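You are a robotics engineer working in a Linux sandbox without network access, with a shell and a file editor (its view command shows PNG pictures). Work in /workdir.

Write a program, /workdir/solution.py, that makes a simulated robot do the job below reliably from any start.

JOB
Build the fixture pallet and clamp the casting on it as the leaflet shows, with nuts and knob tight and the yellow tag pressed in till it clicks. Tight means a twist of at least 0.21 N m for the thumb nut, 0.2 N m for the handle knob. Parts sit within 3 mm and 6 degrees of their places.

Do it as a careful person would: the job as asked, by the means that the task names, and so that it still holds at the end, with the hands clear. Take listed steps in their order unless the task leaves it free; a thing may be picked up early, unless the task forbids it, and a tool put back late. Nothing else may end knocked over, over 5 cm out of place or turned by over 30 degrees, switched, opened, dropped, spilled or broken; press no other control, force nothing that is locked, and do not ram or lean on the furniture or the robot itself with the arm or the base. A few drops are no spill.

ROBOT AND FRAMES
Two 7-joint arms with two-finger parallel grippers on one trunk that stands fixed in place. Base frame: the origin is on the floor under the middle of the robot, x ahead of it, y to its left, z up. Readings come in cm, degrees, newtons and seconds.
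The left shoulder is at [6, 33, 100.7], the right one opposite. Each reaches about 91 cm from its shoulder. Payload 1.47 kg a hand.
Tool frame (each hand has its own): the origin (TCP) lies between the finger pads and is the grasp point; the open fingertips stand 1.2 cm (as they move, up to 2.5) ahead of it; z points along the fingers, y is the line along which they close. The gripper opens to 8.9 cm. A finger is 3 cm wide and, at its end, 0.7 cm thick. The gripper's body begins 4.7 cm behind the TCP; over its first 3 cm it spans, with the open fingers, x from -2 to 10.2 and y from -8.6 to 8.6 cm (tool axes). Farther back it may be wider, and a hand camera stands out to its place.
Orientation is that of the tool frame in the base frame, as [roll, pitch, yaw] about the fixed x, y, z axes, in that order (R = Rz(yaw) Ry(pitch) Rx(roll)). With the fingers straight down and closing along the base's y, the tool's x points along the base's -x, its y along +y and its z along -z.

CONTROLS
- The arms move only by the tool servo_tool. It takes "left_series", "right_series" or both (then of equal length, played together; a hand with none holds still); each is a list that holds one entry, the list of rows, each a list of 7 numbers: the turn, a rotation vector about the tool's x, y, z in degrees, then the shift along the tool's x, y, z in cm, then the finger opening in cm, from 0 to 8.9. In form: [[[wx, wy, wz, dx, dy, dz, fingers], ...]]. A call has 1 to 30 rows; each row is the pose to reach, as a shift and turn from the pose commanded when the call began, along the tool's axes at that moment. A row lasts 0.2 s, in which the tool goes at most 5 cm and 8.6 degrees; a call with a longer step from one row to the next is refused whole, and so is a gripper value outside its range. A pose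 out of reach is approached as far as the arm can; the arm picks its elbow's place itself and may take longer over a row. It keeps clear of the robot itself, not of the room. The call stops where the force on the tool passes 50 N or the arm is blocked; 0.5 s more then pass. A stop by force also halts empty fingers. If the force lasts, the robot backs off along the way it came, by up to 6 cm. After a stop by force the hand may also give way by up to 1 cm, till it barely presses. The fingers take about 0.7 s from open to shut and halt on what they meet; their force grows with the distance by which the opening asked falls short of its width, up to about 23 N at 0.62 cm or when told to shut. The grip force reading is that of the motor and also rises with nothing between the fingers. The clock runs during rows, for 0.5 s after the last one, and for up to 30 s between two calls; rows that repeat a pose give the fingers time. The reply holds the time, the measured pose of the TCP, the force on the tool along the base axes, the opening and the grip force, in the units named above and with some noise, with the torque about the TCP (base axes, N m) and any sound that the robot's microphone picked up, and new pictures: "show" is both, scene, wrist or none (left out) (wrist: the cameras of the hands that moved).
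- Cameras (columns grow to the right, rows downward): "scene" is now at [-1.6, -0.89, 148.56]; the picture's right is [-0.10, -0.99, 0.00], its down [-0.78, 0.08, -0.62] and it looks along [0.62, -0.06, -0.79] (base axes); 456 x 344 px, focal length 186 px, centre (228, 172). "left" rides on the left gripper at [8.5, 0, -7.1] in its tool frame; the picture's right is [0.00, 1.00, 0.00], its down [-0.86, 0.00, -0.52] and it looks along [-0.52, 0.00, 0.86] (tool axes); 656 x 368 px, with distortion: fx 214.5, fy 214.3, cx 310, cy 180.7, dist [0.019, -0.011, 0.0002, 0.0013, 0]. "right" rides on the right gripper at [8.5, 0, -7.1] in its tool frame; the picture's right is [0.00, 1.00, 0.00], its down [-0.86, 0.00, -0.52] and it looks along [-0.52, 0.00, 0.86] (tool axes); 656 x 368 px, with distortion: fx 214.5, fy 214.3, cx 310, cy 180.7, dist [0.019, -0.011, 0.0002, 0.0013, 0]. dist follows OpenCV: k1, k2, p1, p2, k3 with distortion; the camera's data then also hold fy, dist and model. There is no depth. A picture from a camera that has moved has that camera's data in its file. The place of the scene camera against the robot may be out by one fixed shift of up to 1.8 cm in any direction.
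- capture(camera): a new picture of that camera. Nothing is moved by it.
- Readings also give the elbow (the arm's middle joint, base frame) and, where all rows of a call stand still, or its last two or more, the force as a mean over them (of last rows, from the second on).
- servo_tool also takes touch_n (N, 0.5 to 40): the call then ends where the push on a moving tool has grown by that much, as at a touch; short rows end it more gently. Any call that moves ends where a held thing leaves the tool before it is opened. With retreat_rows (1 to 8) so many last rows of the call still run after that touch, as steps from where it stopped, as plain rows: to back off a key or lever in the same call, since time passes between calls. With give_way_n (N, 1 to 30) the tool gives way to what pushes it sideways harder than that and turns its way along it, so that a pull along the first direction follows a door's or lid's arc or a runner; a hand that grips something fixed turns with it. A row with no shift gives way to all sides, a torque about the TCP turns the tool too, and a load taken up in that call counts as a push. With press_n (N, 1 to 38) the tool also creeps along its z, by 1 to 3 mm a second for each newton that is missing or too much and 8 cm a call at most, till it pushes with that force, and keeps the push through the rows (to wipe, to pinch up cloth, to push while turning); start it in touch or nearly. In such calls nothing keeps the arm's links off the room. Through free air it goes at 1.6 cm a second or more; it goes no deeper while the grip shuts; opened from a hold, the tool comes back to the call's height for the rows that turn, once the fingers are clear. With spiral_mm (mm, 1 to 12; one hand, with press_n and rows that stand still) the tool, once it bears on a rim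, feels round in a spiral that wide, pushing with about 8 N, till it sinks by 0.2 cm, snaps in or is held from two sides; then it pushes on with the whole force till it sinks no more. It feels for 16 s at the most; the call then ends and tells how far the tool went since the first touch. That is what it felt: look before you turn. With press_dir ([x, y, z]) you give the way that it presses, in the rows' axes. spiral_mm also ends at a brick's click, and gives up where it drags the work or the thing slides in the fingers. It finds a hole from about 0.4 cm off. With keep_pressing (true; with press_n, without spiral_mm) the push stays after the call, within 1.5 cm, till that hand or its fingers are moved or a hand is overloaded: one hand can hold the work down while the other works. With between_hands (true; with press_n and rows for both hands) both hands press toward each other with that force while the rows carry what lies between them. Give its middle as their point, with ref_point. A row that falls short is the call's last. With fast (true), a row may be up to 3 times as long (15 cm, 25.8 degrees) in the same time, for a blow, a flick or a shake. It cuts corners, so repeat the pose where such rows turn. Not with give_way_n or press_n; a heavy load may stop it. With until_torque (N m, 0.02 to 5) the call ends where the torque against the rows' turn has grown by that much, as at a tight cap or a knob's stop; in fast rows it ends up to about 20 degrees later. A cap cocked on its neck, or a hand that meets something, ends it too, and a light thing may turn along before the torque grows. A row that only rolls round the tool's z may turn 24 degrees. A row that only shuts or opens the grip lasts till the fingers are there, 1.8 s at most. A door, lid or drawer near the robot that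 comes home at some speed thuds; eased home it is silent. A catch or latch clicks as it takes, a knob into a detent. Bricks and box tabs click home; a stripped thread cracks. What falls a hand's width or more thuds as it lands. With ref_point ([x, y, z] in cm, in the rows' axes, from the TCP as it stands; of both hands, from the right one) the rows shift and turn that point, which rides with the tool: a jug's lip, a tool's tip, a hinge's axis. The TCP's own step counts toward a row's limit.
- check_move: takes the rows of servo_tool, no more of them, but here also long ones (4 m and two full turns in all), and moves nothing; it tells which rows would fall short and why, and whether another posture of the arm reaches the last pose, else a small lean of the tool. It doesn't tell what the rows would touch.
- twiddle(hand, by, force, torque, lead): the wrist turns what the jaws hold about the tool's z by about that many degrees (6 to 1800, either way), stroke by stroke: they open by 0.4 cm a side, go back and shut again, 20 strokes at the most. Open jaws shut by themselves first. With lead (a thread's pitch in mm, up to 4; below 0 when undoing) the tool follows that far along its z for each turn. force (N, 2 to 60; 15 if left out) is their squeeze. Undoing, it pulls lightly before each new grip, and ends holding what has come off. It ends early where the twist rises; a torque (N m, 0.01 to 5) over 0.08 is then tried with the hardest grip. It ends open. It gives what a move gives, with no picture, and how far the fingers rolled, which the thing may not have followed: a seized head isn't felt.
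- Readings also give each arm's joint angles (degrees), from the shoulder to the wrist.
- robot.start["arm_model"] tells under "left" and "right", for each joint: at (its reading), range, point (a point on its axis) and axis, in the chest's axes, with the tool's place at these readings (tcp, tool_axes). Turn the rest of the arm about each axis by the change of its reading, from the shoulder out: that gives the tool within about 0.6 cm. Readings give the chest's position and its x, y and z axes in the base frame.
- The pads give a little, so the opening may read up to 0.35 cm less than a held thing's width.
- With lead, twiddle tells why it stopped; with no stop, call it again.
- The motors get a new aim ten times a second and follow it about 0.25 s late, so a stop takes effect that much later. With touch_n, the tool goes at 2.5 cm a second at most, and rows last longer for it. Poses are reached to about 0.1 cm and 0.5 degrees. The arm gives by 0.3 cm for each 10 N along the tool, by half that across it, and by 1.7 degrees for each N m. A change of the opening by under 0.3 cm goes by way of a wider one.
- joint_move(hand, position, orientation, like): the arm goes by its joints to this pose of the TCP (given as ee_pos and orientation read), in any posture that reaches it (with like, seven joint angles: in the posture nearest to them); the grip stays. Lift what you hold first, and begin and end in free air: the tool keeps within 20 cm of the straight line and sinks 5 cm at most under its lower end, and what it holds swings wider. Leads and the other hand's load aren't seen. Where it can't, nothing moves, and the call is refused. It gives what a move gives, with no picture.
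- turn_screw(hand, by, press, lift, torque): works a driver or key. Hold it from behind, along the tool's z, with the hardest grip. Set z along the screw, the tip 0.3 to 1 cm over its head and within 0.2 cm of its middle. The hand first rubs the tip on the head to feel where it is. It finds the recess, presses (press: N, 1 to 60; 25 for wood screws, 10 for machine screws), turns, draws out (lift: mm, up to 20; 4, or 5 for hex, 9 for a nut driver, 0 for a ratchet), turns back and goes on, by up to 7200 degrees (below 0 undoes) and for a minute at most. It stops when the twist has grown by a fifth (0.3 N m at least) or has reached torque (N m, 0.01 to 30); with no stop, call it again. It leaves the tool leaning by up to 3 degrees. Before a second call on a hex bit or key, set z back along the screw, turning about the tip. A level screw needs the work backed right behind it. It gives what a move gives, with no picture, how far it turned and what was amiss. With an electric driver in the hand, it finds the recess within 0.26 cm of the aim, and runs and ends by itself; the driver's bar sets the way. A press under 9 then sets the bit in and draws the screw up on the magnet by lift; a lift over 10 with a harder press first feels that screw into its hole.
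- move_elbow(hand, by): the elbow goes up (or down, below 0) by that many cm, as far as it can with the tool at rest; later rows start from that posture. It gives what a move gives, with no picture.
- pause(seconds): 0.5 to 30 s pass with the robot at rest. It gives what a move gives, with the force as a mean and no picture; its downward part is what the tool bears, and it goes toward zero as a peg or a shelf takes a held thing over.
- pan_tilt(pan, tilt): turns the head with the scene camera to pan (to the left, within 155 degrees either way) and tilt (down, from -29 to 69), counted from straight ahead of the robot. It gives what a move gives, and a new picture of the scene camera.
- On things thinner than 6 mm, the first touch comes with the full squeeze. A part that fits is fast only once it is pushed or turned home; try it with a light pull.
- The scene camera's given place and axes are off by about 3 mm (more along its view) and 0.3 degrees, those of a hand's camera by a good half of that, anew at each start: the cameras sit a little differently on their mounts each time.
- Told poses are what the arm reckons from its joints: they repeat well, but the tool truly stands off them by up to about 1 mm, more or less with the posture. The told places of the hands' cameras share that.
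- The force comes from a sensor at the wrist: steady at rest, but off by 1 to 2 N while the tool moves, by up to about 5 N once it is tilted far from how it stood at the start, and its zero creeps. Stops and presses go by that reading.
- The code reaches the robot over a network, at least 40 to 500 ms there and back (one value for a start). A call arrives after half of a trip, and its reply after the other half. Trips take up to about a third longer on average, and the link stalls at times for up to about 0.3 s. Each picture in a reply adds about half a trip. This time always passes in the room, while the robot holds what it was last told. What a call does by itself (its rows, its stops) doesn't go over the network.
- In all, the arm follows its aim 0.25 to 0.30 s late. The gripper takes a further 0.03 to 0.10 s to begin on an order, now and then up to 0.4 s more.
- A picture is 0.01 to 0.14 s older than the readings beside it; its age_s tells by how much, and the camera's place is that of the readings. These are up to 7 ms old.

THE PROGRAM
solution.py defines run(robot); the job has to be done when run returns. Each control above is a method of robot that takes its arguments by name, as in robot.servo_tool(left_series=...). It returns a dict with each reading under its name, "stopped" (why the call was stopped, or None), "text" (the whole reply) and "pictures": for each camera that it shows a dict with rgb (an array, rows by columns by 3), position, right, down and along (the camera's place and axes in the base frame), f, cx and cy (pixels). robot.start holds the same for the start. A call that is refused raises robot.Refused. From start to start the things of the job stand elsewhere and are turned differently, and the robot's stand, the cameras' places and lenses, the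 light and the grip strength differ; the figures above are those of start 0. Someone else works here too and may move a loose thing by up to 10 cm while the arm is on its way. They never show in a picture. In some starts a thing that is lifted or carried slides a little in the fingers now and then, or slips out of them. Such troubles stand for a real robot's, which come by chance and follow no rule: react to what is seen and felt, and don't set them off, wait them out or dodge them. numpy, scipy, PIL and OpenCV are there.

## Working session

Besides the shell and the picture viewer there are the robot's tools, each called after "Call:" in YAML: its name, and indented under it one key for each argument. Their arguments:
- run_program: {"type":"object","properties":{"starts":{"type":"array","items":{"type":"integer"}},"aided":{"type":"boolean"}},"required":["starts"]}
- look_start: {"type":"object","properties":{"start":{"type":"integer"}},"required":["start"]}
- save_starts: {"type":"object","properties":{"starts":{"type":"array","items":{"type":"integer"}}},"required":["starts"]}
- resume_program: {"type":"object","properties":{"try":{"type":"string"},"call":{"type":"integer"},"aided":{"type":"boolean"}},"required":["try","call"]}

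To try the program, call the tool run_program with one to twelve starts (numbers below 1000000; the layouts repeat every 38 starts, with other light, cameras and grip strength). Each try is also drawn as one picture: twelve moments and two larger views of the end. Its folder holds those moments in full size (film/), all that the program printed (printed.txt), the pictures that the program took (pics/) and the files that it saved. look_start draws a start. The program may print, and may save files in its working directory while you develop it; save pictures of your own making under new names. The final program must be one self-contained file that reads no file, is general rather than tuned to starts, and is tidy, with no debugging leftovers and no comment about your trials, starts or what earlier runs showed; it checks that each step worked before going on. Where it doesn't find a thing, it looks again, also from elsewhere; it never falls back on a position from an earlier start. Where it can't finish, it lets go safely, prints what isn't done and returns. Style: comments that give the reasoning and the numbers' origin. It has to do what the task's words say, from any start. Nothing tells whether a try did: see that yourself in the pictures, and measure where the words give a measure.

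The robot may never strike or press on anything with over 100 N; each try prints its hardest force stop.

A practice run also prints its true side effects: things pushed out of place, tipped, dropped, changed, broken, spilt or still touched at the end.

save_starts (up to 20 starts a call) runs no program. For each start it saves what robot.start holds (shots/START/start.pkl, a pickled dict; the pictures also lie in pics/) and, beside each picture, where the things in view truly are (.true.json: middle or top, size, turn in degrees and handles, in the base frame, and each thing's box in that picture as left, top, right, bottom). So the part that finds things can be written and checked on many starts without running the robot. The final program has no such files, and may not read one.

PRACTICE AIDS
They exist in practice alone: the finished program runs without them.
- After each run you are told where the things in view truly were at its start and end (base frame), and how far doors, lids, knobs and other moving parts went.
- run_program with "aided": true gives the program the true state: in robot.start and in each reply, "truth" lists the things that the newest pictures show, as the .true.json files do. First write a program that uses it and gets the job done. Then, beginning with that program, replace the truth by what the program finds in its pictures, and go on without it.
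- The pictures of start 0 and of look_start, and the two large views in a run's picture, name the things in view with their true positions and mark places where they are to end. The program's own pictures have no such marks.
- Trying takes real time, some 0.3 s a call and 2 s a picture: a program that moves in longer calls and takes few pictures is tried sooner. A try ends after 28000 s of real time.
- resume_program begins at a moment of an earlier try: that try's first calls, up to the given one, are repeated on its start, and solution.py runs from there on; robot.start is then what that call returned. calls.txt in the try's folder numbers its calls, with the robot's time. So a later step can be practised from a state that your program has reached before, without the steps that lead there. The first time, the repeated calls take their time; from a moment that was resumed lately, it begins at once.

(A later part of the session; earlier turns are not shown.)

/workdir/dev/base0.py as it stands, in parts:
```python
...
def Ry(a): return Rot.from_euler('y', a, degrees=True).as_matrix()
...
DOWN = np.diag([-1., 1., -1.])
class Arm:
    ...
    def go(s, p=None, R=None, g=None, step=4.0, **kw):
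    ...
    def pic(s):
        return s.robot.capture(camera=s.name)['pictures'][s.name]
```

Call:
run_program:
  starts: [0]
  aided: true

```text
start 0: the program ran to its end; ended at 13 s after 10 calls; force stops 0; side effects: none; picture: runs/004_start0/film.png
truly, at the start (base frame, cm): rest post middle [69.8, -52.8, 77.3], turned -171.0 degrees; rest post middle [40.5, -29.5, 77.3], turned 68.0 degrees; rest post middle [59.8, -53.2, 77.3], turned 22.0 degrees; rest post middle [78.5, -16.5, 77.3], turned -153.0 degrees; centre pillar middle [80.2, -41.7, 76.3], turned 13.0 degrees; locating spigot middle [43.5, 15.8, 75.5], turned -44.0 degrees; datum ball middle [78.4, -23.0, 76.7], turned 32.0 degrees; handle block middle [47.7, 32.7, 75.1], turned 94.0 degrees; casting middle [65.6, 24.0, 75.7], turned -92.0 degrees; clamp sleeve middle [71.0, -37.0, 80.1], turned -90.0 degrees; clamp finger middle [51.8, -20.1, 76.1], turned -93.0 degrees; clamp washer middle [47.5, -37.0, 76.6], turned -90.0 degrees; clamp sleeve middle [71.0, -44.0, 80.1], turned -90.0 degrees; clamp finger middle [60.7, -25.1, 76.1], turned -39.0 degrees; clamp washer middle [47.5, -44.0, 76.6], turned -90.0 degrees; thumb nut middle [45.7, -18.7, 75.1], turned 65.0 degrees
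truly, at the end (base frame, cm): rest post middle [69.8, -52.8, 77.3], turned -171.0 degrees; rest post middle [40.5, -29.5, 77.3], turned 68.0 degrees; rest post middle [59.8, -53.2, 77.3], turned 22.0 degrees; rest post middle [78.5, -16.5, 77.3], turned -153.0 degrees; centre pillar middle [80.2, -41.7, 76.3], turned 13.0 degrees; locating spigot middle [43.5, 15.8, 75.5], turned -44.0 degrees; datum ball middle [78.4, -23.0, 76.7], turned 32.0 degrees; handle block middle [47.7, 32.7, 75.1], turned 94.0 degrees; casting middle [65.6, 24.0, 75.7], turned -92.0 degrees; clamp sleeve middle [71.0, -37.0, 80.1], turned -90.0 degrees; clamp finger middle [51.8, -20.1, 76.1], turned -93.0 degrees; clamp washer middle [47.5, -37.0, 76.6], turned -90.0 degrees; clamp sleeve middle [71.0, -44.0, 80.1], turned -90.0 degrees; clamp finger middle [60.7, -25.1, 76.1], turned -39.0 degrees; clamp washer middle [47.5, -44.0, 76.6], turned -90.0 degrees; thumb nut middle [45.7, -18.7, 75.1], turned 65.0 degrees
ight_elbow: [0.3, -17.91, 125.71]
chest position: [-0.01, -0.02, 100.69]
chest axes: [[1.0, 0.0, 0.0], [0.0, 1.0, 0.0], [0.0, 0.0, 1.0]]
head pan, tilt: [0.0, 35.0]
time_s: 10.2
left_ee_pos: [61.99, 4.92, 103.02]
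left_orientation: [179.9, 29.9, 179.8]
left_force: [-0.2, 0.1, 0.1]
left_torque: [-0.02, -0.02, 0.0]
left_finger_gap: 8.9
left_grip_force: 0.1
left_joint angles: [63.3, 13.0, -36.0, 103.7, -10.6, 39.9, -143.8]
left_elbow: [13.61, 24.78, 128.31]
right_ee_pos: [36.47, -39.03, 108.39]
right_orientation: [-180.0, -0.1, -179.9]
right_force: [0.5, 0.3, 0.2]
right_torque: [-0.04, 0.07, -0.01]
right_finger_gap: 8.9
right_grip_force: 0.0
right_joint angles: [-59.4, -41.1, 32.1, 126.2, 20.4, 90.3, 145.9]
right_elbow: [0.3, -17.91, 125.71]
left joints allow a turn about the tool's z of: [30.0, -360.0]
chest position: [-0.01, -0.02, 100.69]
chest axes: [[1.0, 0.0, 0.0], [0.0, 1.0, 0.0], [0.0, 0.0, 1.0]]
head pan, tilt: [0.0, 35.0]
time_s: 11.7
left_ee_pos: [66.0, 5.02, 100.05]
left_orientation: [-180.0, 55.0, -179.7]
left_force: [-0.3, 0.9, 0.4]
left_torque: [-0.08, -0.01, -0.09]
left_finger_gap: 8.9
left_grip_force: 0.1
left_joint angles: [81.8, 26.2, -62.8, 114.4, -43.8, 4.6, -105.1]
left_elbow: [12.79, 18.71, 125.9]
right_ee_pos: [36.47, -39.01, 108.39]
right_orientation: [-180.0, -0.1, -179.9]
right_force: [0.3, -0.2, -0.2]
right_torque: [0.04, 0.04, 0.01]
right_finger_gap: 8.9
right_grip_force: 0.1
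right_joint angles: [-59.4, -41.1, 32.1, 126.2, 20.4, 90.3, 145.9]
right_elbow: [0.3, -17.91, 125.71]
left joints allow a turn about the tool's z of: [80.0, -360.0]
chest position: [-0.01, -0.01, 100.69]
chest axes: [[1.0, 0.0, 0.0], [0.0, 1.0, -0.0001], [0.0, 0.0001, 1.0]]
head pan, tilt: [0.0, 35.0]
time_s: 12.8
left_ee_pos: [71.95, 4.93, 97.98]
left_orientation: [179.7, 54.9, -180.0]
left_force: [-0.4, -0.2, -0.1]
left_torque: [0.0, -0.04, 0.02]
left_finger_gap: 8.9
left_grip_force: 0.0
left_joint angles: [62.6, 33.3, -46.8, 103.0, -37.3, 3.8, -111.7]
left_elbow: [18.21, 17.78, 123.2]
right_ee_pos: [36.47, -39.03, 108.39]
right_orientation: [-180.0, 0.0, -179.9]
right_force: [0.3, -0.1, 0.2]
right_torque: [0.02, 0.05, 0.0]
right_finger_gap: 8.9
right_grip_force: 0.1
right_joint angles: [-59.4, -41.2, 32.1, 126.3, 20.4, 90.2, 145.9]
right_elbow: [0.3, -17.91, 125.71]
left joints allow a turn about the tool's z of: [80.0, -360.0]
chest position: [-0.01, -0.02, 100.69]
chest axes: [[1.0, 0.0, 0.0], [0.0, 1.0, 0.0], [0.0, 0.0, 1.0]]
head pan, tilt: [0.0, 35.0]
```

```bash
cd /workdir; ls -R runs/004_start0; cat runs/004_start0/calls.txt; python3 -c "
import cv2,glob
f=sorted(glob.glob('runs/004_start0/pics/*left.png'))
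print(f)
ims=[cv2.resize(cv2.imread(x)[::-1,::-1],None,fx=1.5,fy=1.5,interpolation=cv2.INTER_CUBIC) for x in f[-4:]]
import numpy as np
cv2.imwrite('pics/a.png',np.vstack([np.hstack(ims[:2]),np.hstack(ims[2:])]))
"
```

```text
runs/004_start0:
calls.txt
film
film.png
pics
printed.txt
solution.py

runs/004_start0/film:
00_0s.png
01_0s.png
02_5s.png
03_5s.png
04_5s.png
05_5s.png
06_10s.png
07_10s.png
08_10s.png
09_10s.png
10_13s.png
11_13s.png

runs/004_start0/pics:
000_left.json
000_left.png
000_right.json
000_right.png
000_scene.json
000_scene.png
002_scene.json
002_scene.png
004_left.json
004_left.png
007_left.json
007_left.png
009_left.json
009_left.png
011_left.json
011_left.png
1 3.4 s servo_tool
2 4.6 s pan_tilt
3 8.0 s servo_tool
4 8.1 s capture
5 10.2 s servo_tool
6 10.3 s capture
7 11.7 s servo_tool
8 11.8 s capture
9 12.8 s servo_tool
10 12.9 s capture
['runs/004_start0/pics/000_left.png', 'runs/004_start0/pics/004_left.png', 'runs/004_start0/pics/007_left.png', 'runs/004_start0/pics/009_left.png', 'runs/004_start0/pics/011_left.png']
```

View /workdir/pics/a.png

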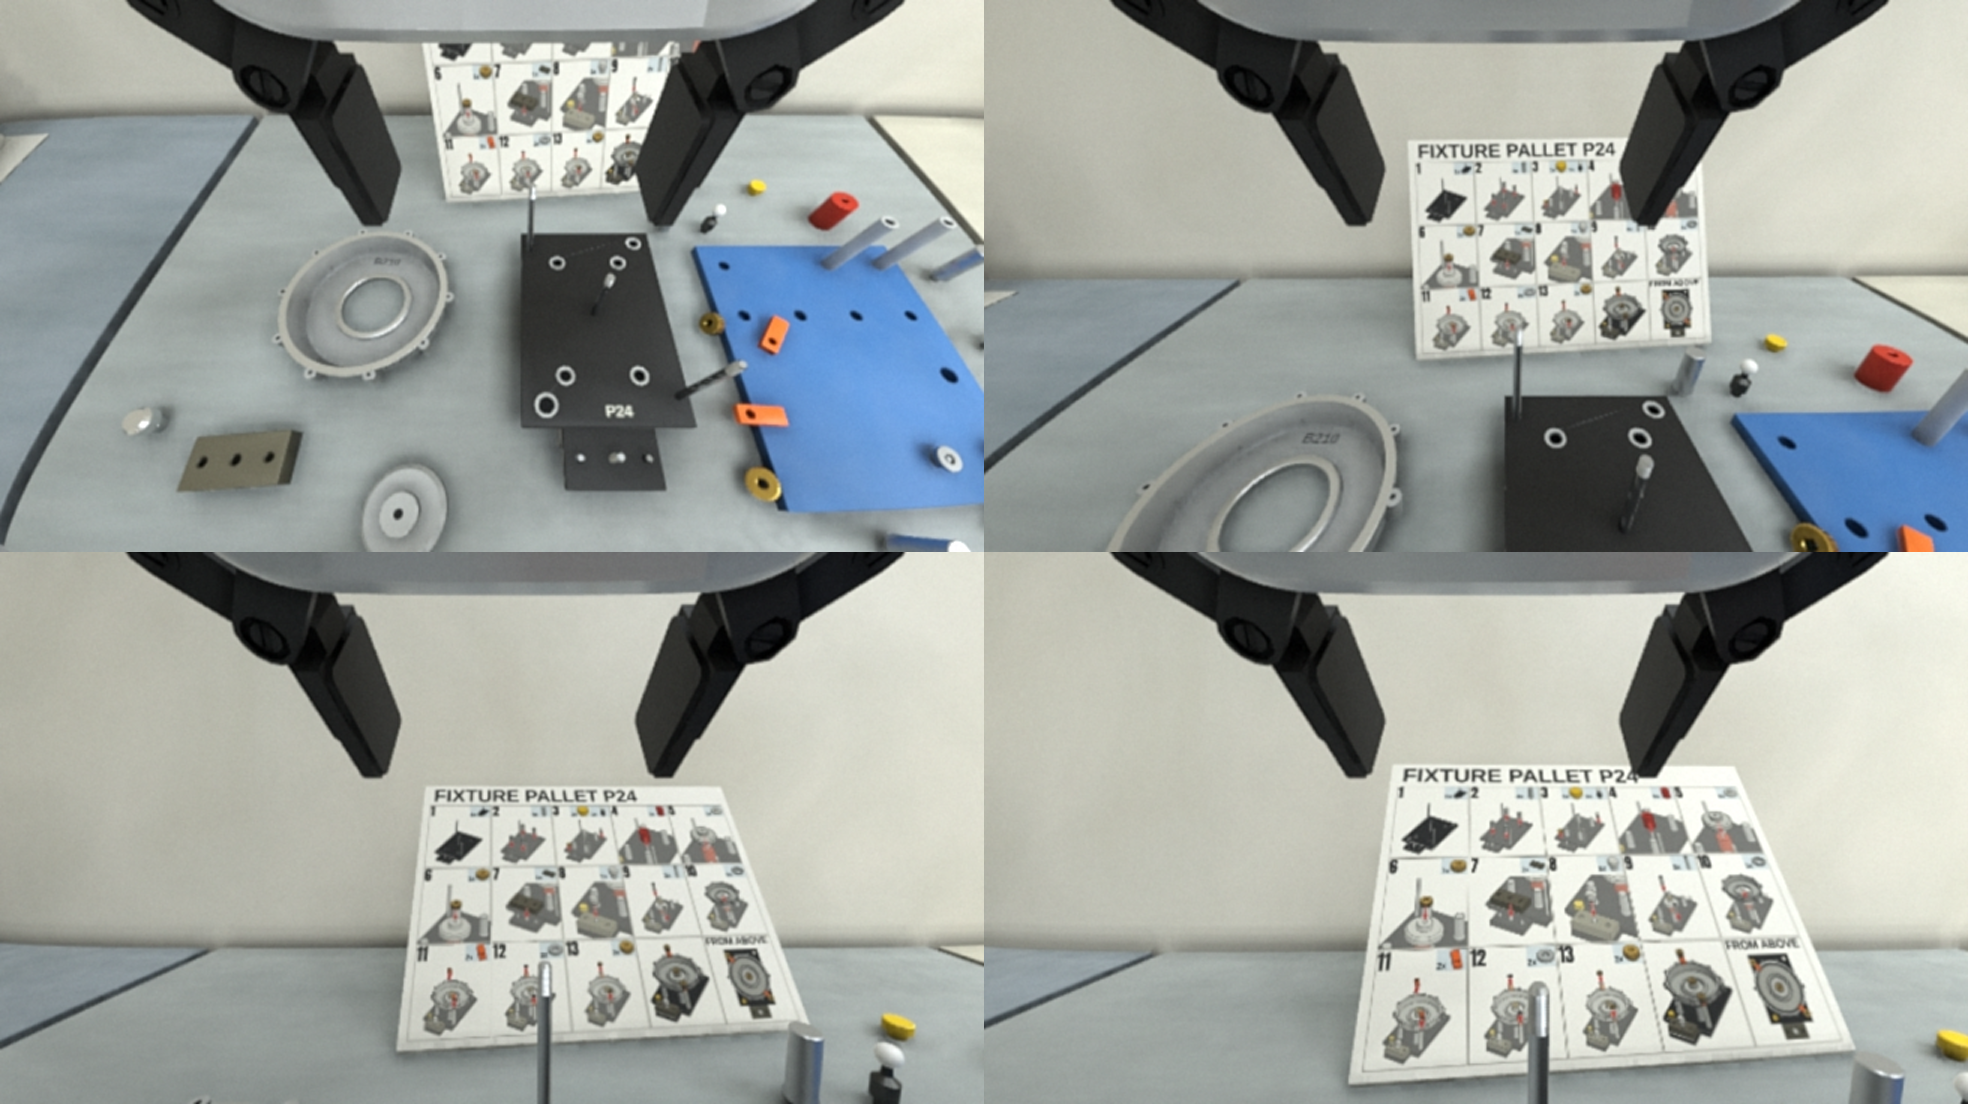

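View /workdir/runs/004_start0/film.png

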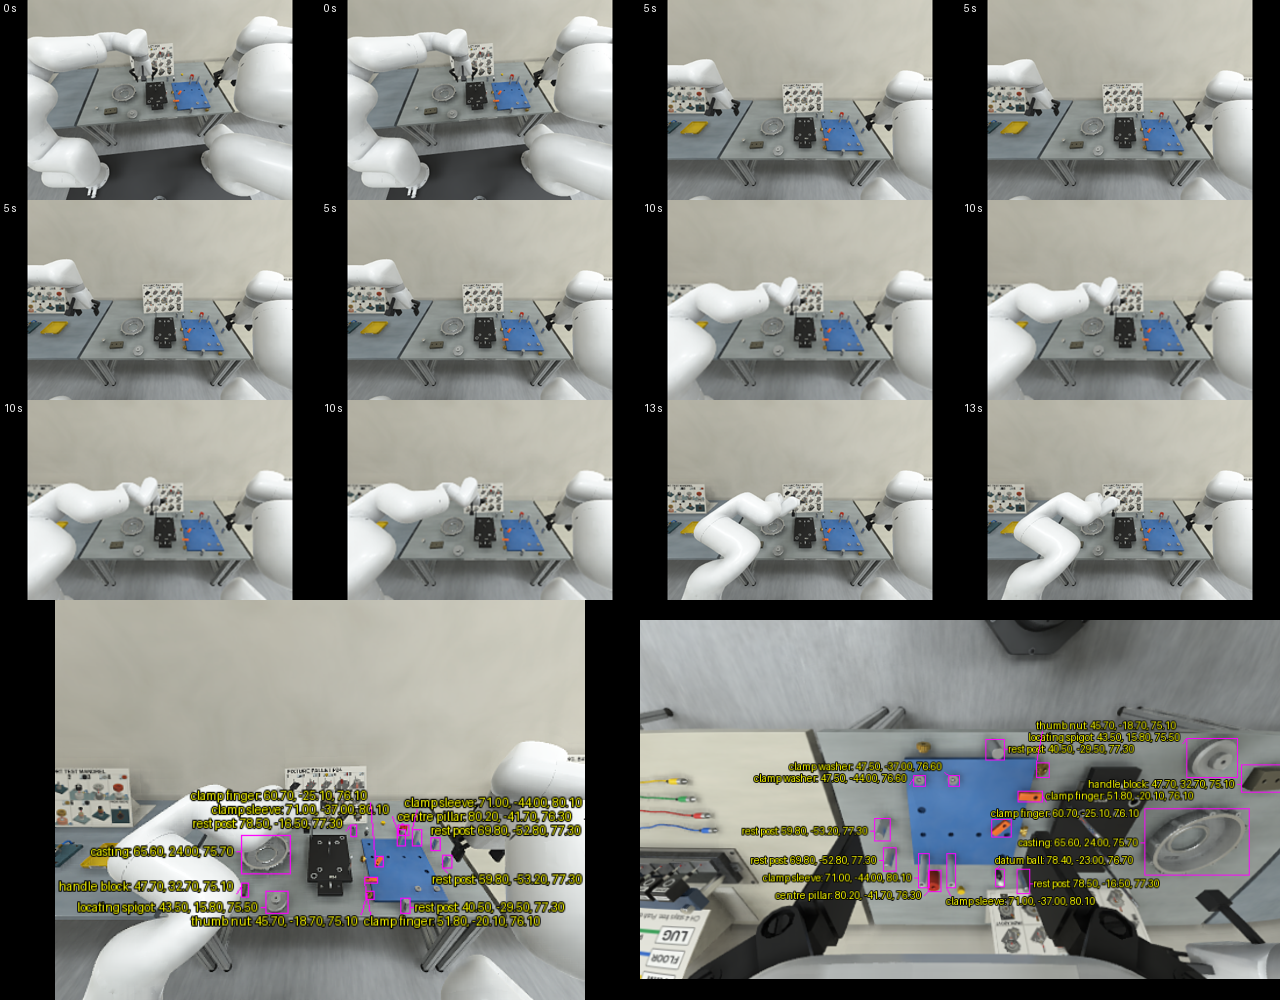

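```bash
cd /workdir; cat > dev/cam.py <<'EOF'
import numpy as np, cv2, json
def load(path):
    d=json.load(open(path.replace('.png','.json')))
    d={k:(np.array(v,float) if isinstance(v,list) else v) for k,v in d.items()}
    d['rgb']=cv2.imread(path)[:,:,::-1].copy()
    return d
def KD(c):
    return np.array([[c['f'],0,c['cx']],[0,c.get('fy',c['f']),c['cy']],[0,0,1.]]), np.array(c.get('dist',np.zeros(5)),float)
def axes(c): return np.array([c['right'],c['down'],c['along']],float)
def proj(c,P):
    P=np.asarray(P,float); sh=P.shape[:-1]
    q=(P.reshape(-1,3)-c['position'])@axes(c).T
    K,D=KD(c)
    x=q[:,0]/q[:,2]; y=q[:,1]/q[:,2]; r2=x*x+y*y
    k=1+D[0]*r2+D[1]*r2*r2
    xd=x*k+2*D[2]*x*y+D[3]*(r2+2*x*x); yd=y*k+D[2]*(r2+2*y*y)+2*D[3]*x*y
    return np.stack([K[0,0]*xd+K[0,2],K[1,1]*yd+K[1,2]],-1).reshape(sh+(2,))
def ray(c,uv):
    K,D=KD(c); uv=np.asarray(uv,float); sh=uv.shape[:-1]
    n=cv2.undistortPoints(uv.reshape(-1,1,2),K,D).reshape(-1,2)
    d=np.c_[n,np.ones(len(n))]@axes(c)
    return (d/np.linalg.norm(d,axis=1)[:,None]).reshape(sh+(3,))
def onz(c,uv,z):
    d=ray(c,uv); t=(z-c['position'][2])/d[...,2]
    return c['position']+d*t[...,None]
def tri(obs):
    A=np.zeros((3,3));b=np.zeros(3)
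    for c,uv in obs:
        d=ray(c,uv); M=np.eye(3)-np.outer(d,d); A+=M; b+=M@c['position']
    return np.linalg.solve(A,b)
def ortho(c,o,ex,ey,w,h,s):
    u,v=np.meshgrid((np.arange(int(w*s))+.5)/s,(np.arange(int(h*s))+.5)/s)
    P=np.array(o)+u[...,None]*np.array(ex)+v[...,None]*np.array(ey)
    m=proj(c,P).astype(np.float32)
    return cv2.remap(c['rgb'],m[...,0],m[...,1],cv2.INTER_CUBIC)
def save(p,im): cv2.imwrite(p,np.ascontiguousarray(im[:,:,::-1]) if im.ndim==3 else im)
EOF
python3 -c "
import sys; sys.path.insert(0,'dev')
from cam import *
a=load('runs/004_start0/pics/007_left.png');b=load('runs/004_start0/pics/009_left.png');c=load('runs/004_start0/pics/011_left.png')
def f(x,y,ox,oy): return (655-(x-ox)/1.5,367-(y-oy)/1.5)
for n,(p,q,r) in {'tl':((1409,141),(426,787),(1393,766)),'bl':((1416,358),(398,1050),(1350,1083)),'tr':((1705,141),(721,786),(1733,767))}.items():
    print(n,tri([(a,f(*p,984,0)),(b,f(*q,0,552)),(c,f(*r,984,552))]))
print(tri([(a,f(1711,343,984,0)),(c,f(1854,1052,984,552))]))
print('stud',tri([(a,f(1519,333,984,0)),(b,f(545,962,0,552)),(c,f(1538,983,984,552))]))
"
python3 - <<'EOF'
import json,collections
for i in range(40):
    T={}
    for c in ['scene','left','right']:
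        for t in json.load(open(f'/workdir/shots/{i}/pics/000_{c}.true.json'))['things']:
            T[(t['name'],tuple(t['centre']))]=t
    print(i,len(T),' | '.join(f"{t['name'].split()[-1]} {t['centre'][0]:.0f},{t['centre'][1]:.0f},{t['centre'][2]}"+(f" T{t['tilt']}" if t['tilt'] else '') for t in T.values() if (t['tilt'] or t['name'] in('casting','thumb nut'))), [t['centre'][:2] for t in T.values() if t['name']=='clamp sleeve'])
EOF
```

```text
tl [ 99.07100441  17.40831304 100.16603734]
bl [84.66085764 16.44276885 74.28848668]
tr [101.4112022  -23.90604772 100.20364525]
[ 88.44711823 -26.26290131  73.58826037]
stud [70.25208383  3.69822353 89.93611736]
0 16 casting 66,24,75.7 | nut 46,-19,75.1 T32 [[71.0, -37.0], [71.0, -44.0]]
1 16 casting 67,39,75.7 | finger 36,-19,74.9 T90 | nut 56,15,74.8 [[66.0, -32.0], [66.0, -39.0]]
2 16 casting 68,20,75.7 | finger 57,-18,75.4 T21 | nut 63,-28,76.4 [[71.0, -37.0], [71.0, -44.0]]
3 16 casting 67,48,75.7 | finger 47,-3,75.3 T24 | nut 36,1,74.8 [[66.0, -22.0], [66.0, -29.0]]
4 16 casting 68,34,75.7 | nut 76,-23,75.3 T62 [[71.0, -22.0], [71.0, -29.0]]
5 16 post 68,-47,75.1 T91 | post 84,-37,75.1 T91 | casting 68,28,75.7 | nut 47,3,74.8 [[76.0, -32.0], [76.0, -39.0]]
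6 16 casting 74,47,75.7 | nut 68,23,74.8 [[76.0, -22.0], [76.0, -29.0]]
7 16 casting 70,31,75.7 | nut 40,11,74.8 [[71.0, -27.0], [71.0, -34.0]]
8 16 post 58,-47,75.1 T91 | pillar 53,-11,75.8 T90 | casting 65,31,75.7 | nut 72,-29,74.8 [[66.0, -32.0], [66.0, -39.0]]
9 16 pillar 80,-17,75.7 T90 | casting 69,41,75.7 | finger 42,-21,75.6 T28 | nut 50,-19,76.4 [[71.0, -27.0], [71.0, -34.0]]
10 16 casting 62,20,75.7 | nut 41,-31,74.8 [[71.0, -37.0], [71.0, -44.0]]
11 16 post 72,-41,75.1 T91 | post 82,-12,75.1 T91 | pillar 83,-35,75.7 T90 | casting 66,28,75.7 | nut 45,-13,74.8 [[74.2, -26.5], [74.3, -33.5]]
12 16 casting 67,46,75.7 | nut 62,-8,75.4 T90 [[66.0, -27.0], [66.0, -34.0]]
13 16 casting 65,28,75.7 | nut 50,-46,74.8 [[76.0, -32.0], [76.0, -39.0]]
14 16 casting 50,42,75.7 | nut 40,-44,74.8 [[56.0, -27.0], [56.0, -34.0]]
15 16 casting 67,49,75.7 | nut 50,-27,76.4 [[66.0, -22.0], [66.0, -29.0]]
16 16 casting 65,25,75.7 | nut 54,-41,76.4 [[71.0, -37.0], [71.0, -44.0]]
17 16 post 69,-17,75.1 T91 | casting 54,36,75.7 | nut 31,-15,74.8 [[61.0, -32.0], [61.0, -39.0]]
18 16 casting 64,26,75.7 | nut 43,-46,74.8 [[71.0, -32.0], [71.0, -39.0]]
19 16 casting 71,55,75.7 | nut 62,-26,76.4 [[71.0, -17.0], [71.0, -24.0]]
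20 16 casting 51,26,75.7 | nut 31,-41,74.8 [[61.0, -37.0], [61.0, -44.0]]
21 16 post 69,-4,75.1 T91 | casting 58,36,75.7 | nut 55,-34,74.8 [[61.0, -22.0], [61.0, -29.0]]
22 16 post 60,-36,75.1 T91 | casting 67,47,75.7 | nut 64,-12,76.4 [[66.0, -22.0], [66.0, -29.0]]
23 16 post 77,-24,75.1 T91 | post 68,-26,75.1 T91 | casting 59,44,75.7 | finger 36,-8,75.4 T24 | finger 67,-18,74.5 T180 | nut 40,-21,76.4 [[61.0, -27.0], [61.0, -34.0]]
24 16 post 38,0,75.1 T91 | pillar 62,-1,75.7 T90 | casting 61,46,75.7 | nut 48,-7,76.4 [[58.0, -21.6], [57.9, -28.6]]
25 16 casting 64,27,75.7 | nut 70,-13,74.8 [[71.0, -32.0], [71.0, -39.0]]
26 16 casting 72,39,75.7 | nut 46,-32,74.8 [[76.0, -27.0], [76.0, -34.0]]
27 16 casting 56,30,75.7 | nut 52,-12,74.8 [[61.0, -32.0], [61.0, -39.0]]
28 16 pillar 79,-30,75.7 T90 | casting 66,33,75.7 | nut 42,-19,74.8 [[71.0, -32.0], [71.0, -39.0]]
29 16 pillar 70,-25,75.8 T90 | casting 52,34,75.7 | nut 31,-14,74.8 [[61.0, -22.0], [61.0, -29.0]]
30 16 casting 68,30,75.7 | nut 69,-24,76.4 [[71.0, -32.0], [71.0, -39.0]]
31 16 casting 70,28,75.7 | nut 42,-22,74.8 [[71.0, -32.0], [71.0, -39.0]]
32 16 casting 53,38,75.7 | nut 52,-33,75.3 T62 [[56.0, -22.0], [56.0, -29.0]]
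33 16 casting 62,37,75.7 | finger 52,-35,74.5 T180 | nut 35,-35,74.8 [[66.0, -22.0], [66.0, -29.0]]
34 16 casting 70,36,75.7 | nut 39,-30,76.4 [[66.0, -37.0], [66.0, -44.0]]
35 16 casting 61,36,75.7 | nut 64,-4,75.1 T27 [[66.0, -22.0], [66.0, -29.0]]
36 16 casting 56,41,75.7 | nut 33,-4,74.8 [[61.0, -22.0], [61.0, -29.0]]
37 16 post 53,-41,75.1 T91 | casting 58,44,75.7 | nut 45,-30,76.4 [[61.0, -27.0], [61.0, -34.0]]
38 16 casting 66,24,75.7 | nut 46,-19,75.1 T32 [[71.0, -37.0], [71.0, -44.0]]
39 16 casting 67,39,75.7 | finger 36,-19,74.9 T90 | nut 56,15,74.8 [[66.0, -32.0], [66.0, -39.0]]
```

```bash
cd /workdir; python3 -c "
import sys; sys.path.insert(0,'dev')
from cam import *
ims=[]
for i in (14,32,27,20):
    a=load(f'shots/{i}/pics/000_scene.png')
    im=ortho(a,[100,60,74],[0,-1,0],[-1,0,0],120,80,8)
    for x in range(30,100,10): cv2.line(im,(0,(100-x)*8),(960,(100-x)*8),(255,0,255),1); cv2.putText(im,str(x),(0,(100-x)*8),0,.5,(255,255,0))
    for y in range(-50,60,10): cv2.line(im,((60-y)*8,0),((60-y)*8,640),(255,0,255),1); cv2.putText(im,str(y),((60-y)*8,12),0,.5,(255,255,0))
    ims.append(im)
save('pics/a.png',np.vstack([np.hstack(ims[:2]),np.hstack(ims[2:])]))
"
```

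```text
(no output)
```

View /workdir/pics/a.png

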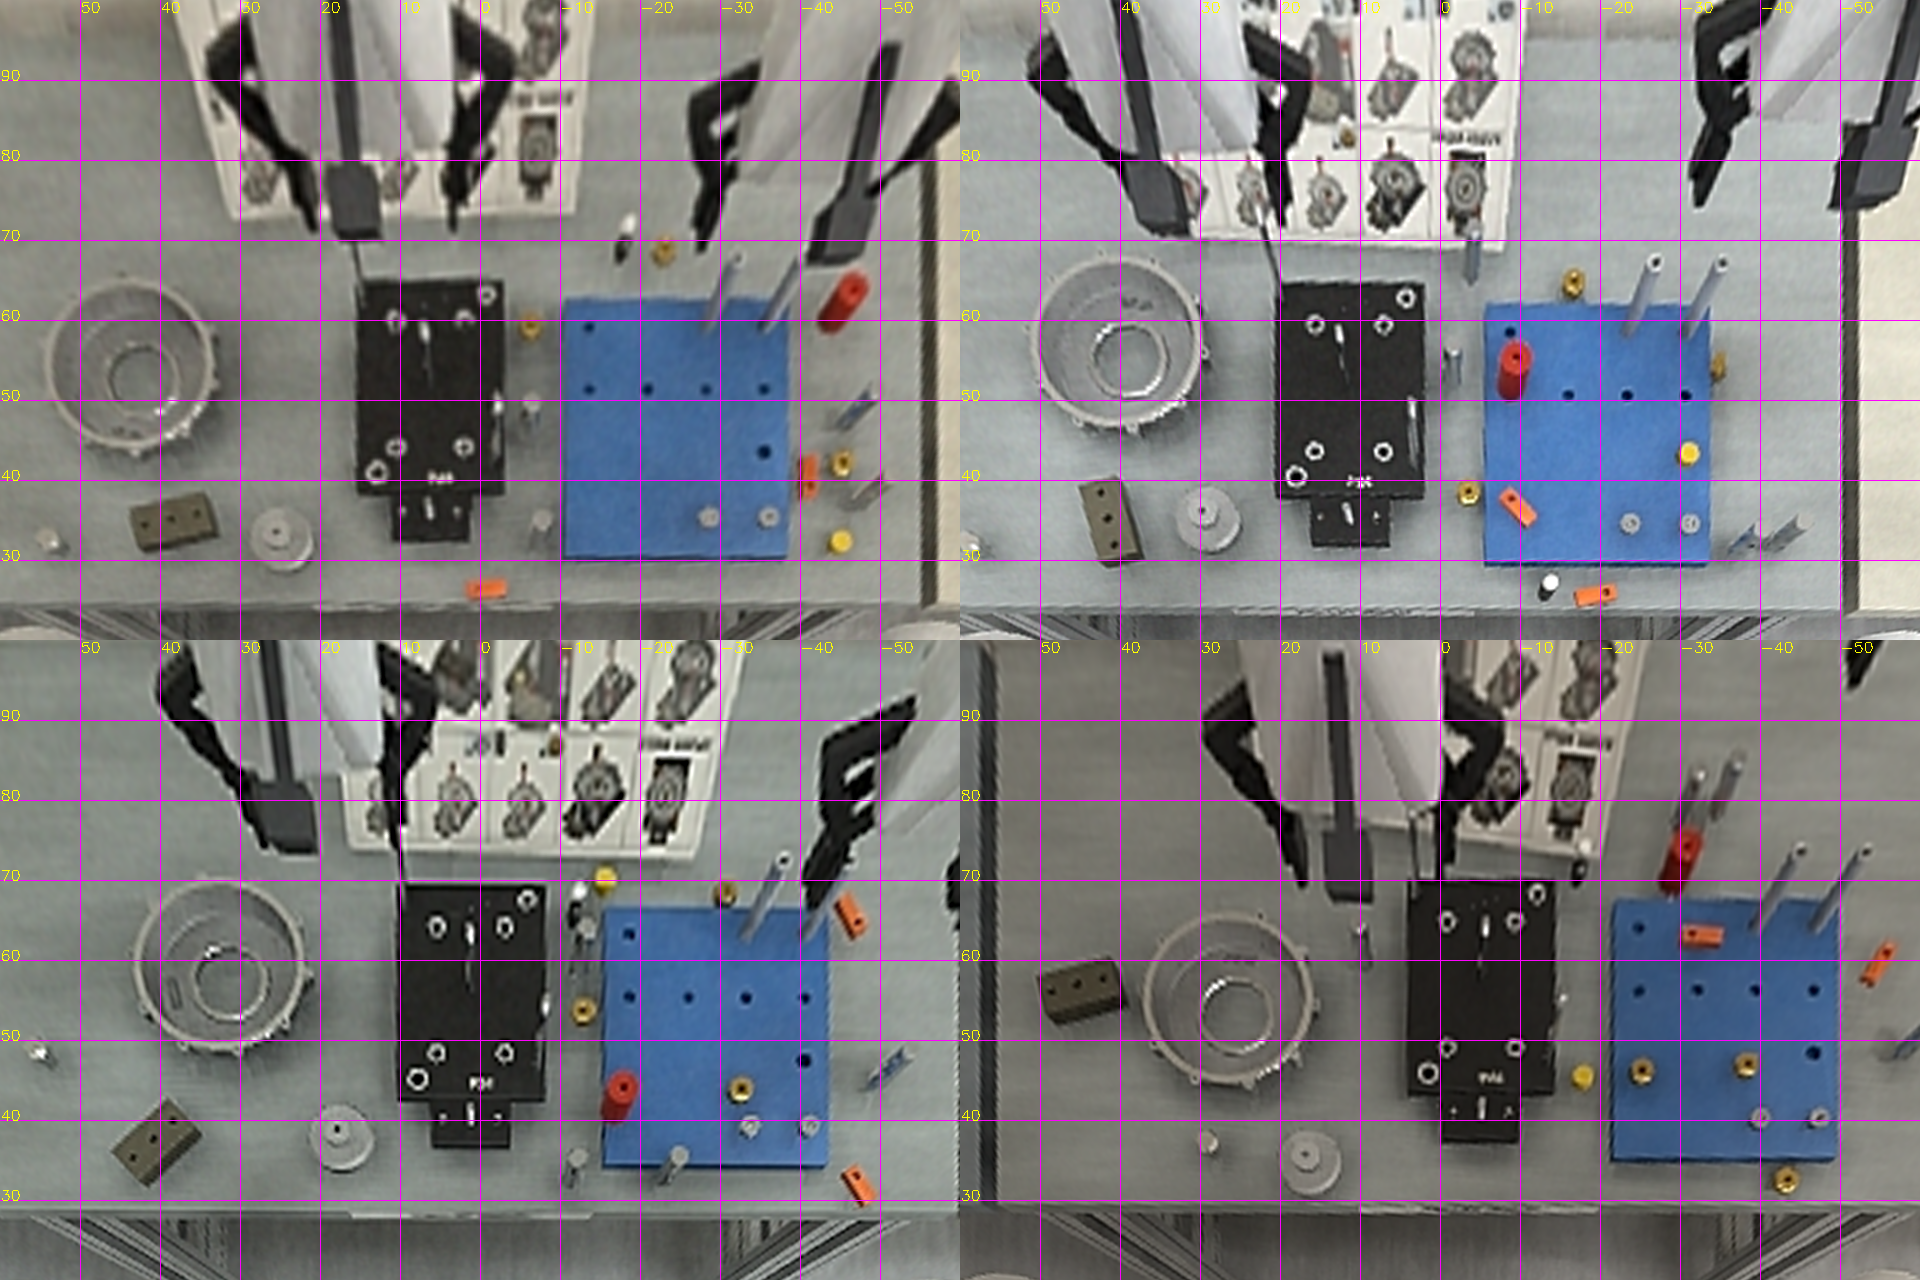

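```bash
cd /workdir; cat dev/base0.py > solution.py; cat >> solution.py <<'EOF'

def run(robot):
    L = Arm(robot, 'left'); Rr = Arm(robot, 'right')
    Rr.go([40, -45, 105])
    L.go([65, 26, 103])
    ys = [26.5, 18.2, 9.9, 1.6, -6.7]
    for pitch, x, z in [(-25, 80.5, 95.5), (-15, 76.5, 88.5), (0, 74.5, 84.5)]:
        for y in ys:
            L.go([x, y, z], Ry(pitch) @ DOWN)
            L.pic()
        ys = ys[::-1]
    L.go([70, -6.7, 100])
EOF
```

```text
(no output)
```

Call:
run_program:
  starts: [14]

```text
start 14: the program ran to its end; ended at 31 s after 33 calls; force stops 0; side effects: none; picture: runs/005_start14/film.png
truly, at the start (base frame, cm): rest post middle [30.4, -6.8, 77.3], turned 82.0 degrees; rest post middle [35.3, -45.8, 77.3], turned 13.0 degrees; rest post middle [44.8, -44.2, 77.3], turned 44.0 degrees; rest post middle [43.5, -5.7, 77.3], turned -2.0 degrees; centre pillar middle [58.0, -42.9, 76.3], turned 131.0 degrees; locating spigot middle [30.8, 24.3, 75.5], turned -87.0 degrees; datum ball middle [65.5, -17.0, 76.7], turned 135.0 degrees; handle block middle [32.7, 37.2, 75.1], turned 103.0 degrees; casting middle [50.4, 41.5, 75.7], turned 76.0 degrees; clamp sleeve middle [56.0, -27.0, 80.1], turned -90.0 degrees; clamp finger middle [25.0, -0.6, 74.5], turned -87.0 degrees; clamp washer middle [32.5, -27.0, 76.6], turned -90.0 degrees; clamp sleeve middle [56.0, -34.0, 80.1], turned -90.0 degrees; clamp finger middle [38.5, -39.8, 74.5], turned 1.0 degrees; clamp washer middle [32.5, -34.0, 76.6], turned -90.0 degrees; thumb nut middle [39.9, -43.6, 74.8], turned 171.0 degrees
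truly, at the end (base frame, cm): rest post middle [30.4, -6.8, 77.3], turned 82.0 degrees; rest post middle [35.3, -45.8, 77.3], turned 13.0 degrees; rest post middle [44.8, -44.2, 77.3], turned 44.0 degrees; rest post middle [43.5, -5.7, 77.3], turned -2.0 degrees; centre pillar middle [58.0, -42.9, 76.3], turned 131.0 degrees; locating spigot middle [30.8, 24.3, 75.5], turned -87.0 degrees; datum ball middle [65.5, -17.0, 76.7], turned 135.0 degrees; handle block middle [32.7, 37.2, 75.1], turned 103.0 degrees; casting middle [50.4, 41.5, 75.7], turned 76.0 degrees; clamp sleeve middle [56.0, -27.0, 80.1], turned -90.0 degrees; clamp finger middle [25.0, -0.6, 74.5], turned -87.0 degrees; clamp washer middle [32.5, -27.0, 76.6], turned -90.0 degrees; clamp sleeve middle [56.0, -34.0, 80.1], turned -90.0 degrees; clamp finger middle [38.5, -39.8, 74.5], turned 1.0 degrees; clamp washer middle [32.5, -34.0, 76.6], turned -90.0 degrees; thumb nut middle [39.9, -43.6, 74.8], turned 171.0 degrees
stopped None [80.36  3.69 95.48] [80.5  1.6 95.5] time_s: 12.5
left_ee_pos: [80.36, 3.69, 95.48]
left_orientation: [180.0, 25.1, -180.0]
left_force: [-0.2, 0.2, 0.0]
left_torque: [-0.04, -0.02, -0.01]
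left_finger_gap: 8.87
left_grip_force: 0.1
left_joint angles: [25.4, 68.2, -6.7, 21.2, -4.1, 67.8, -155.1]
left_elbow: [32.61, 21.0, 106.8]
left hand
stopped None [80.27  3.5  95.4 ] [80.5 -6.7 95.5] time_s: 14.3
left_ee_pos: [80.27, 3.5, 95.4]
left_orientation: [180.0, 25.0, -180.0]
left_force: [-0.1, 0.1, 0.0]
left_torque: [-0.01, 0.0, 0.0]
left_finger_gap: 8.87
left_grip_force: 0.1
left_joint angles: [25.7, 67.7, -6.6, 22.1, -4.3, 67.4, -154.8]
left_elbow: [32.51, 20.99, 106.99]
left hand out
stopped None [80.01  3.06 95.11] [76.5 -6.7 88.5] time_s: 15.3
left_ee_pos: [80.01, 3.06, 95.11]
left_orientation: [-179.9, 24.6, -180.0]
left_force: [-0.2, 0.3, 0.0]
left_torque: [-0.05, -0.02, -0.03]
left_finger_gap: 8.87
left_grip_force: 0.0
left_joint angles: [26.0, 67.7, -6.5, 22.4, -4.2, 67.5, -154.4]
left_elbow: [32.41, 20.79, 107.0]
left ha
stopped None [74.29 10.71 84.44] [74.5  9.9 84.5] time_s: 27.3
left_ee_pos: [74.29, 10.71, 84.44]
left_orientation: [180.0, -0.1, -180.0]
left_force: [-0.2, 0.1, 0.1]
left_torque: [-0.01, -0.03, 0.0]
left_finger_gap: 8.87
left_grip_force: 0.0
left_joint angles: [17.8, 69.9, 1.0, 27.5, -0.9, 82.7, -161.7]
left_elbow: [33.9, 23.91, 105.79]
left hand 
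stopped None [74.11  9.99 84.47] [74.5  1.6 84.5] time_s: 29.1
left_ee_pos: [74.11, 9.99, 84.47]
left_orientation: [-179.9, 0.0, -180.0]
left_force: [-0.1, 0.0, 0.1]
left_torque: [0.0, -0.01, 0.0]
left_finger_gap: 8.87
left_grip_force: 0.1
left_joint angles: [18.5, 70.2, 0.6, 26.9, -0.5, 82.9, -161.2]
left_elbow: [33.8, 23.6, 105.71]
left hand out 
stopped None [73.98  9.47 84.48] [74.5 -6.7 84.5] time_s: 30.2
left_ee_pos: [73.98, 9.47, 84.48]
left_orientation: [-179.9, 0.1, 180.0]
left_force: [-0.4, 0.4, 0.7]
left_torque: [-0.04, -0.05, -0.01]
left_finger_gap: 8.87
left_grip_force: 0.0
left_joint angles: [18.9, 70.2, 0.6, 26.9, -0.5, 82.8, -160.8]
left_elbow: [33.72, 23.4, 105.69]
left hand 
stopped None [73.62  8.78 85.15] [ 70.   -6.7 100. ] time_s: 31.3
left_ee_pos: [73.62, 8.78, 85.15]
left_orientation: [-179.9, 0.1, 180.0]
left_force: [0.2, 0.1, 0.0]
left_torque: [-0.01, 0.04, 0.0]
left_finger_gap: 8.87
left_grip_force: 0.1
left_joint angles: [19.6, 74.3, 0.7, 18.1, -0.6, 87.4, -160.2]
left_elbow: [33.9, 22.98, 103.6]
left hand out o
```

```bash
cd /workdir; python3 -c "
import sys,glob; sys.path.insert(0,'dev')
from cam import *
f=sorted(glob.glob('runs/005_start14/pics/*left.png'))[1:]
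print(len(f))
cs=[load(x) for x in f]
up=np.array([.49,0,.872]); ex=np.array([0.012,-1,0]); o=np.array([73.2,31,74.2])+30*up
S=50
def cell(c,r,k): return ortho(c,o-up*(2.0+9.1*r)+ex*(0.1+8.3*k),ex,-up,9.3,10,S)
idx=[[0,1,2,3,4],[9,8,7,6,5],[10,11,12,13,14]]
for r in range(3):
    ims=[cell(cs[idx[r][k]],r,k) for k in range(5)]
    save(f'pics/leaf{r}.png',np.vstack([np.hstack(ims[:3]),np.hstack(ims[3:]+[ims[0]*0])]))
"
```

```text
15
```

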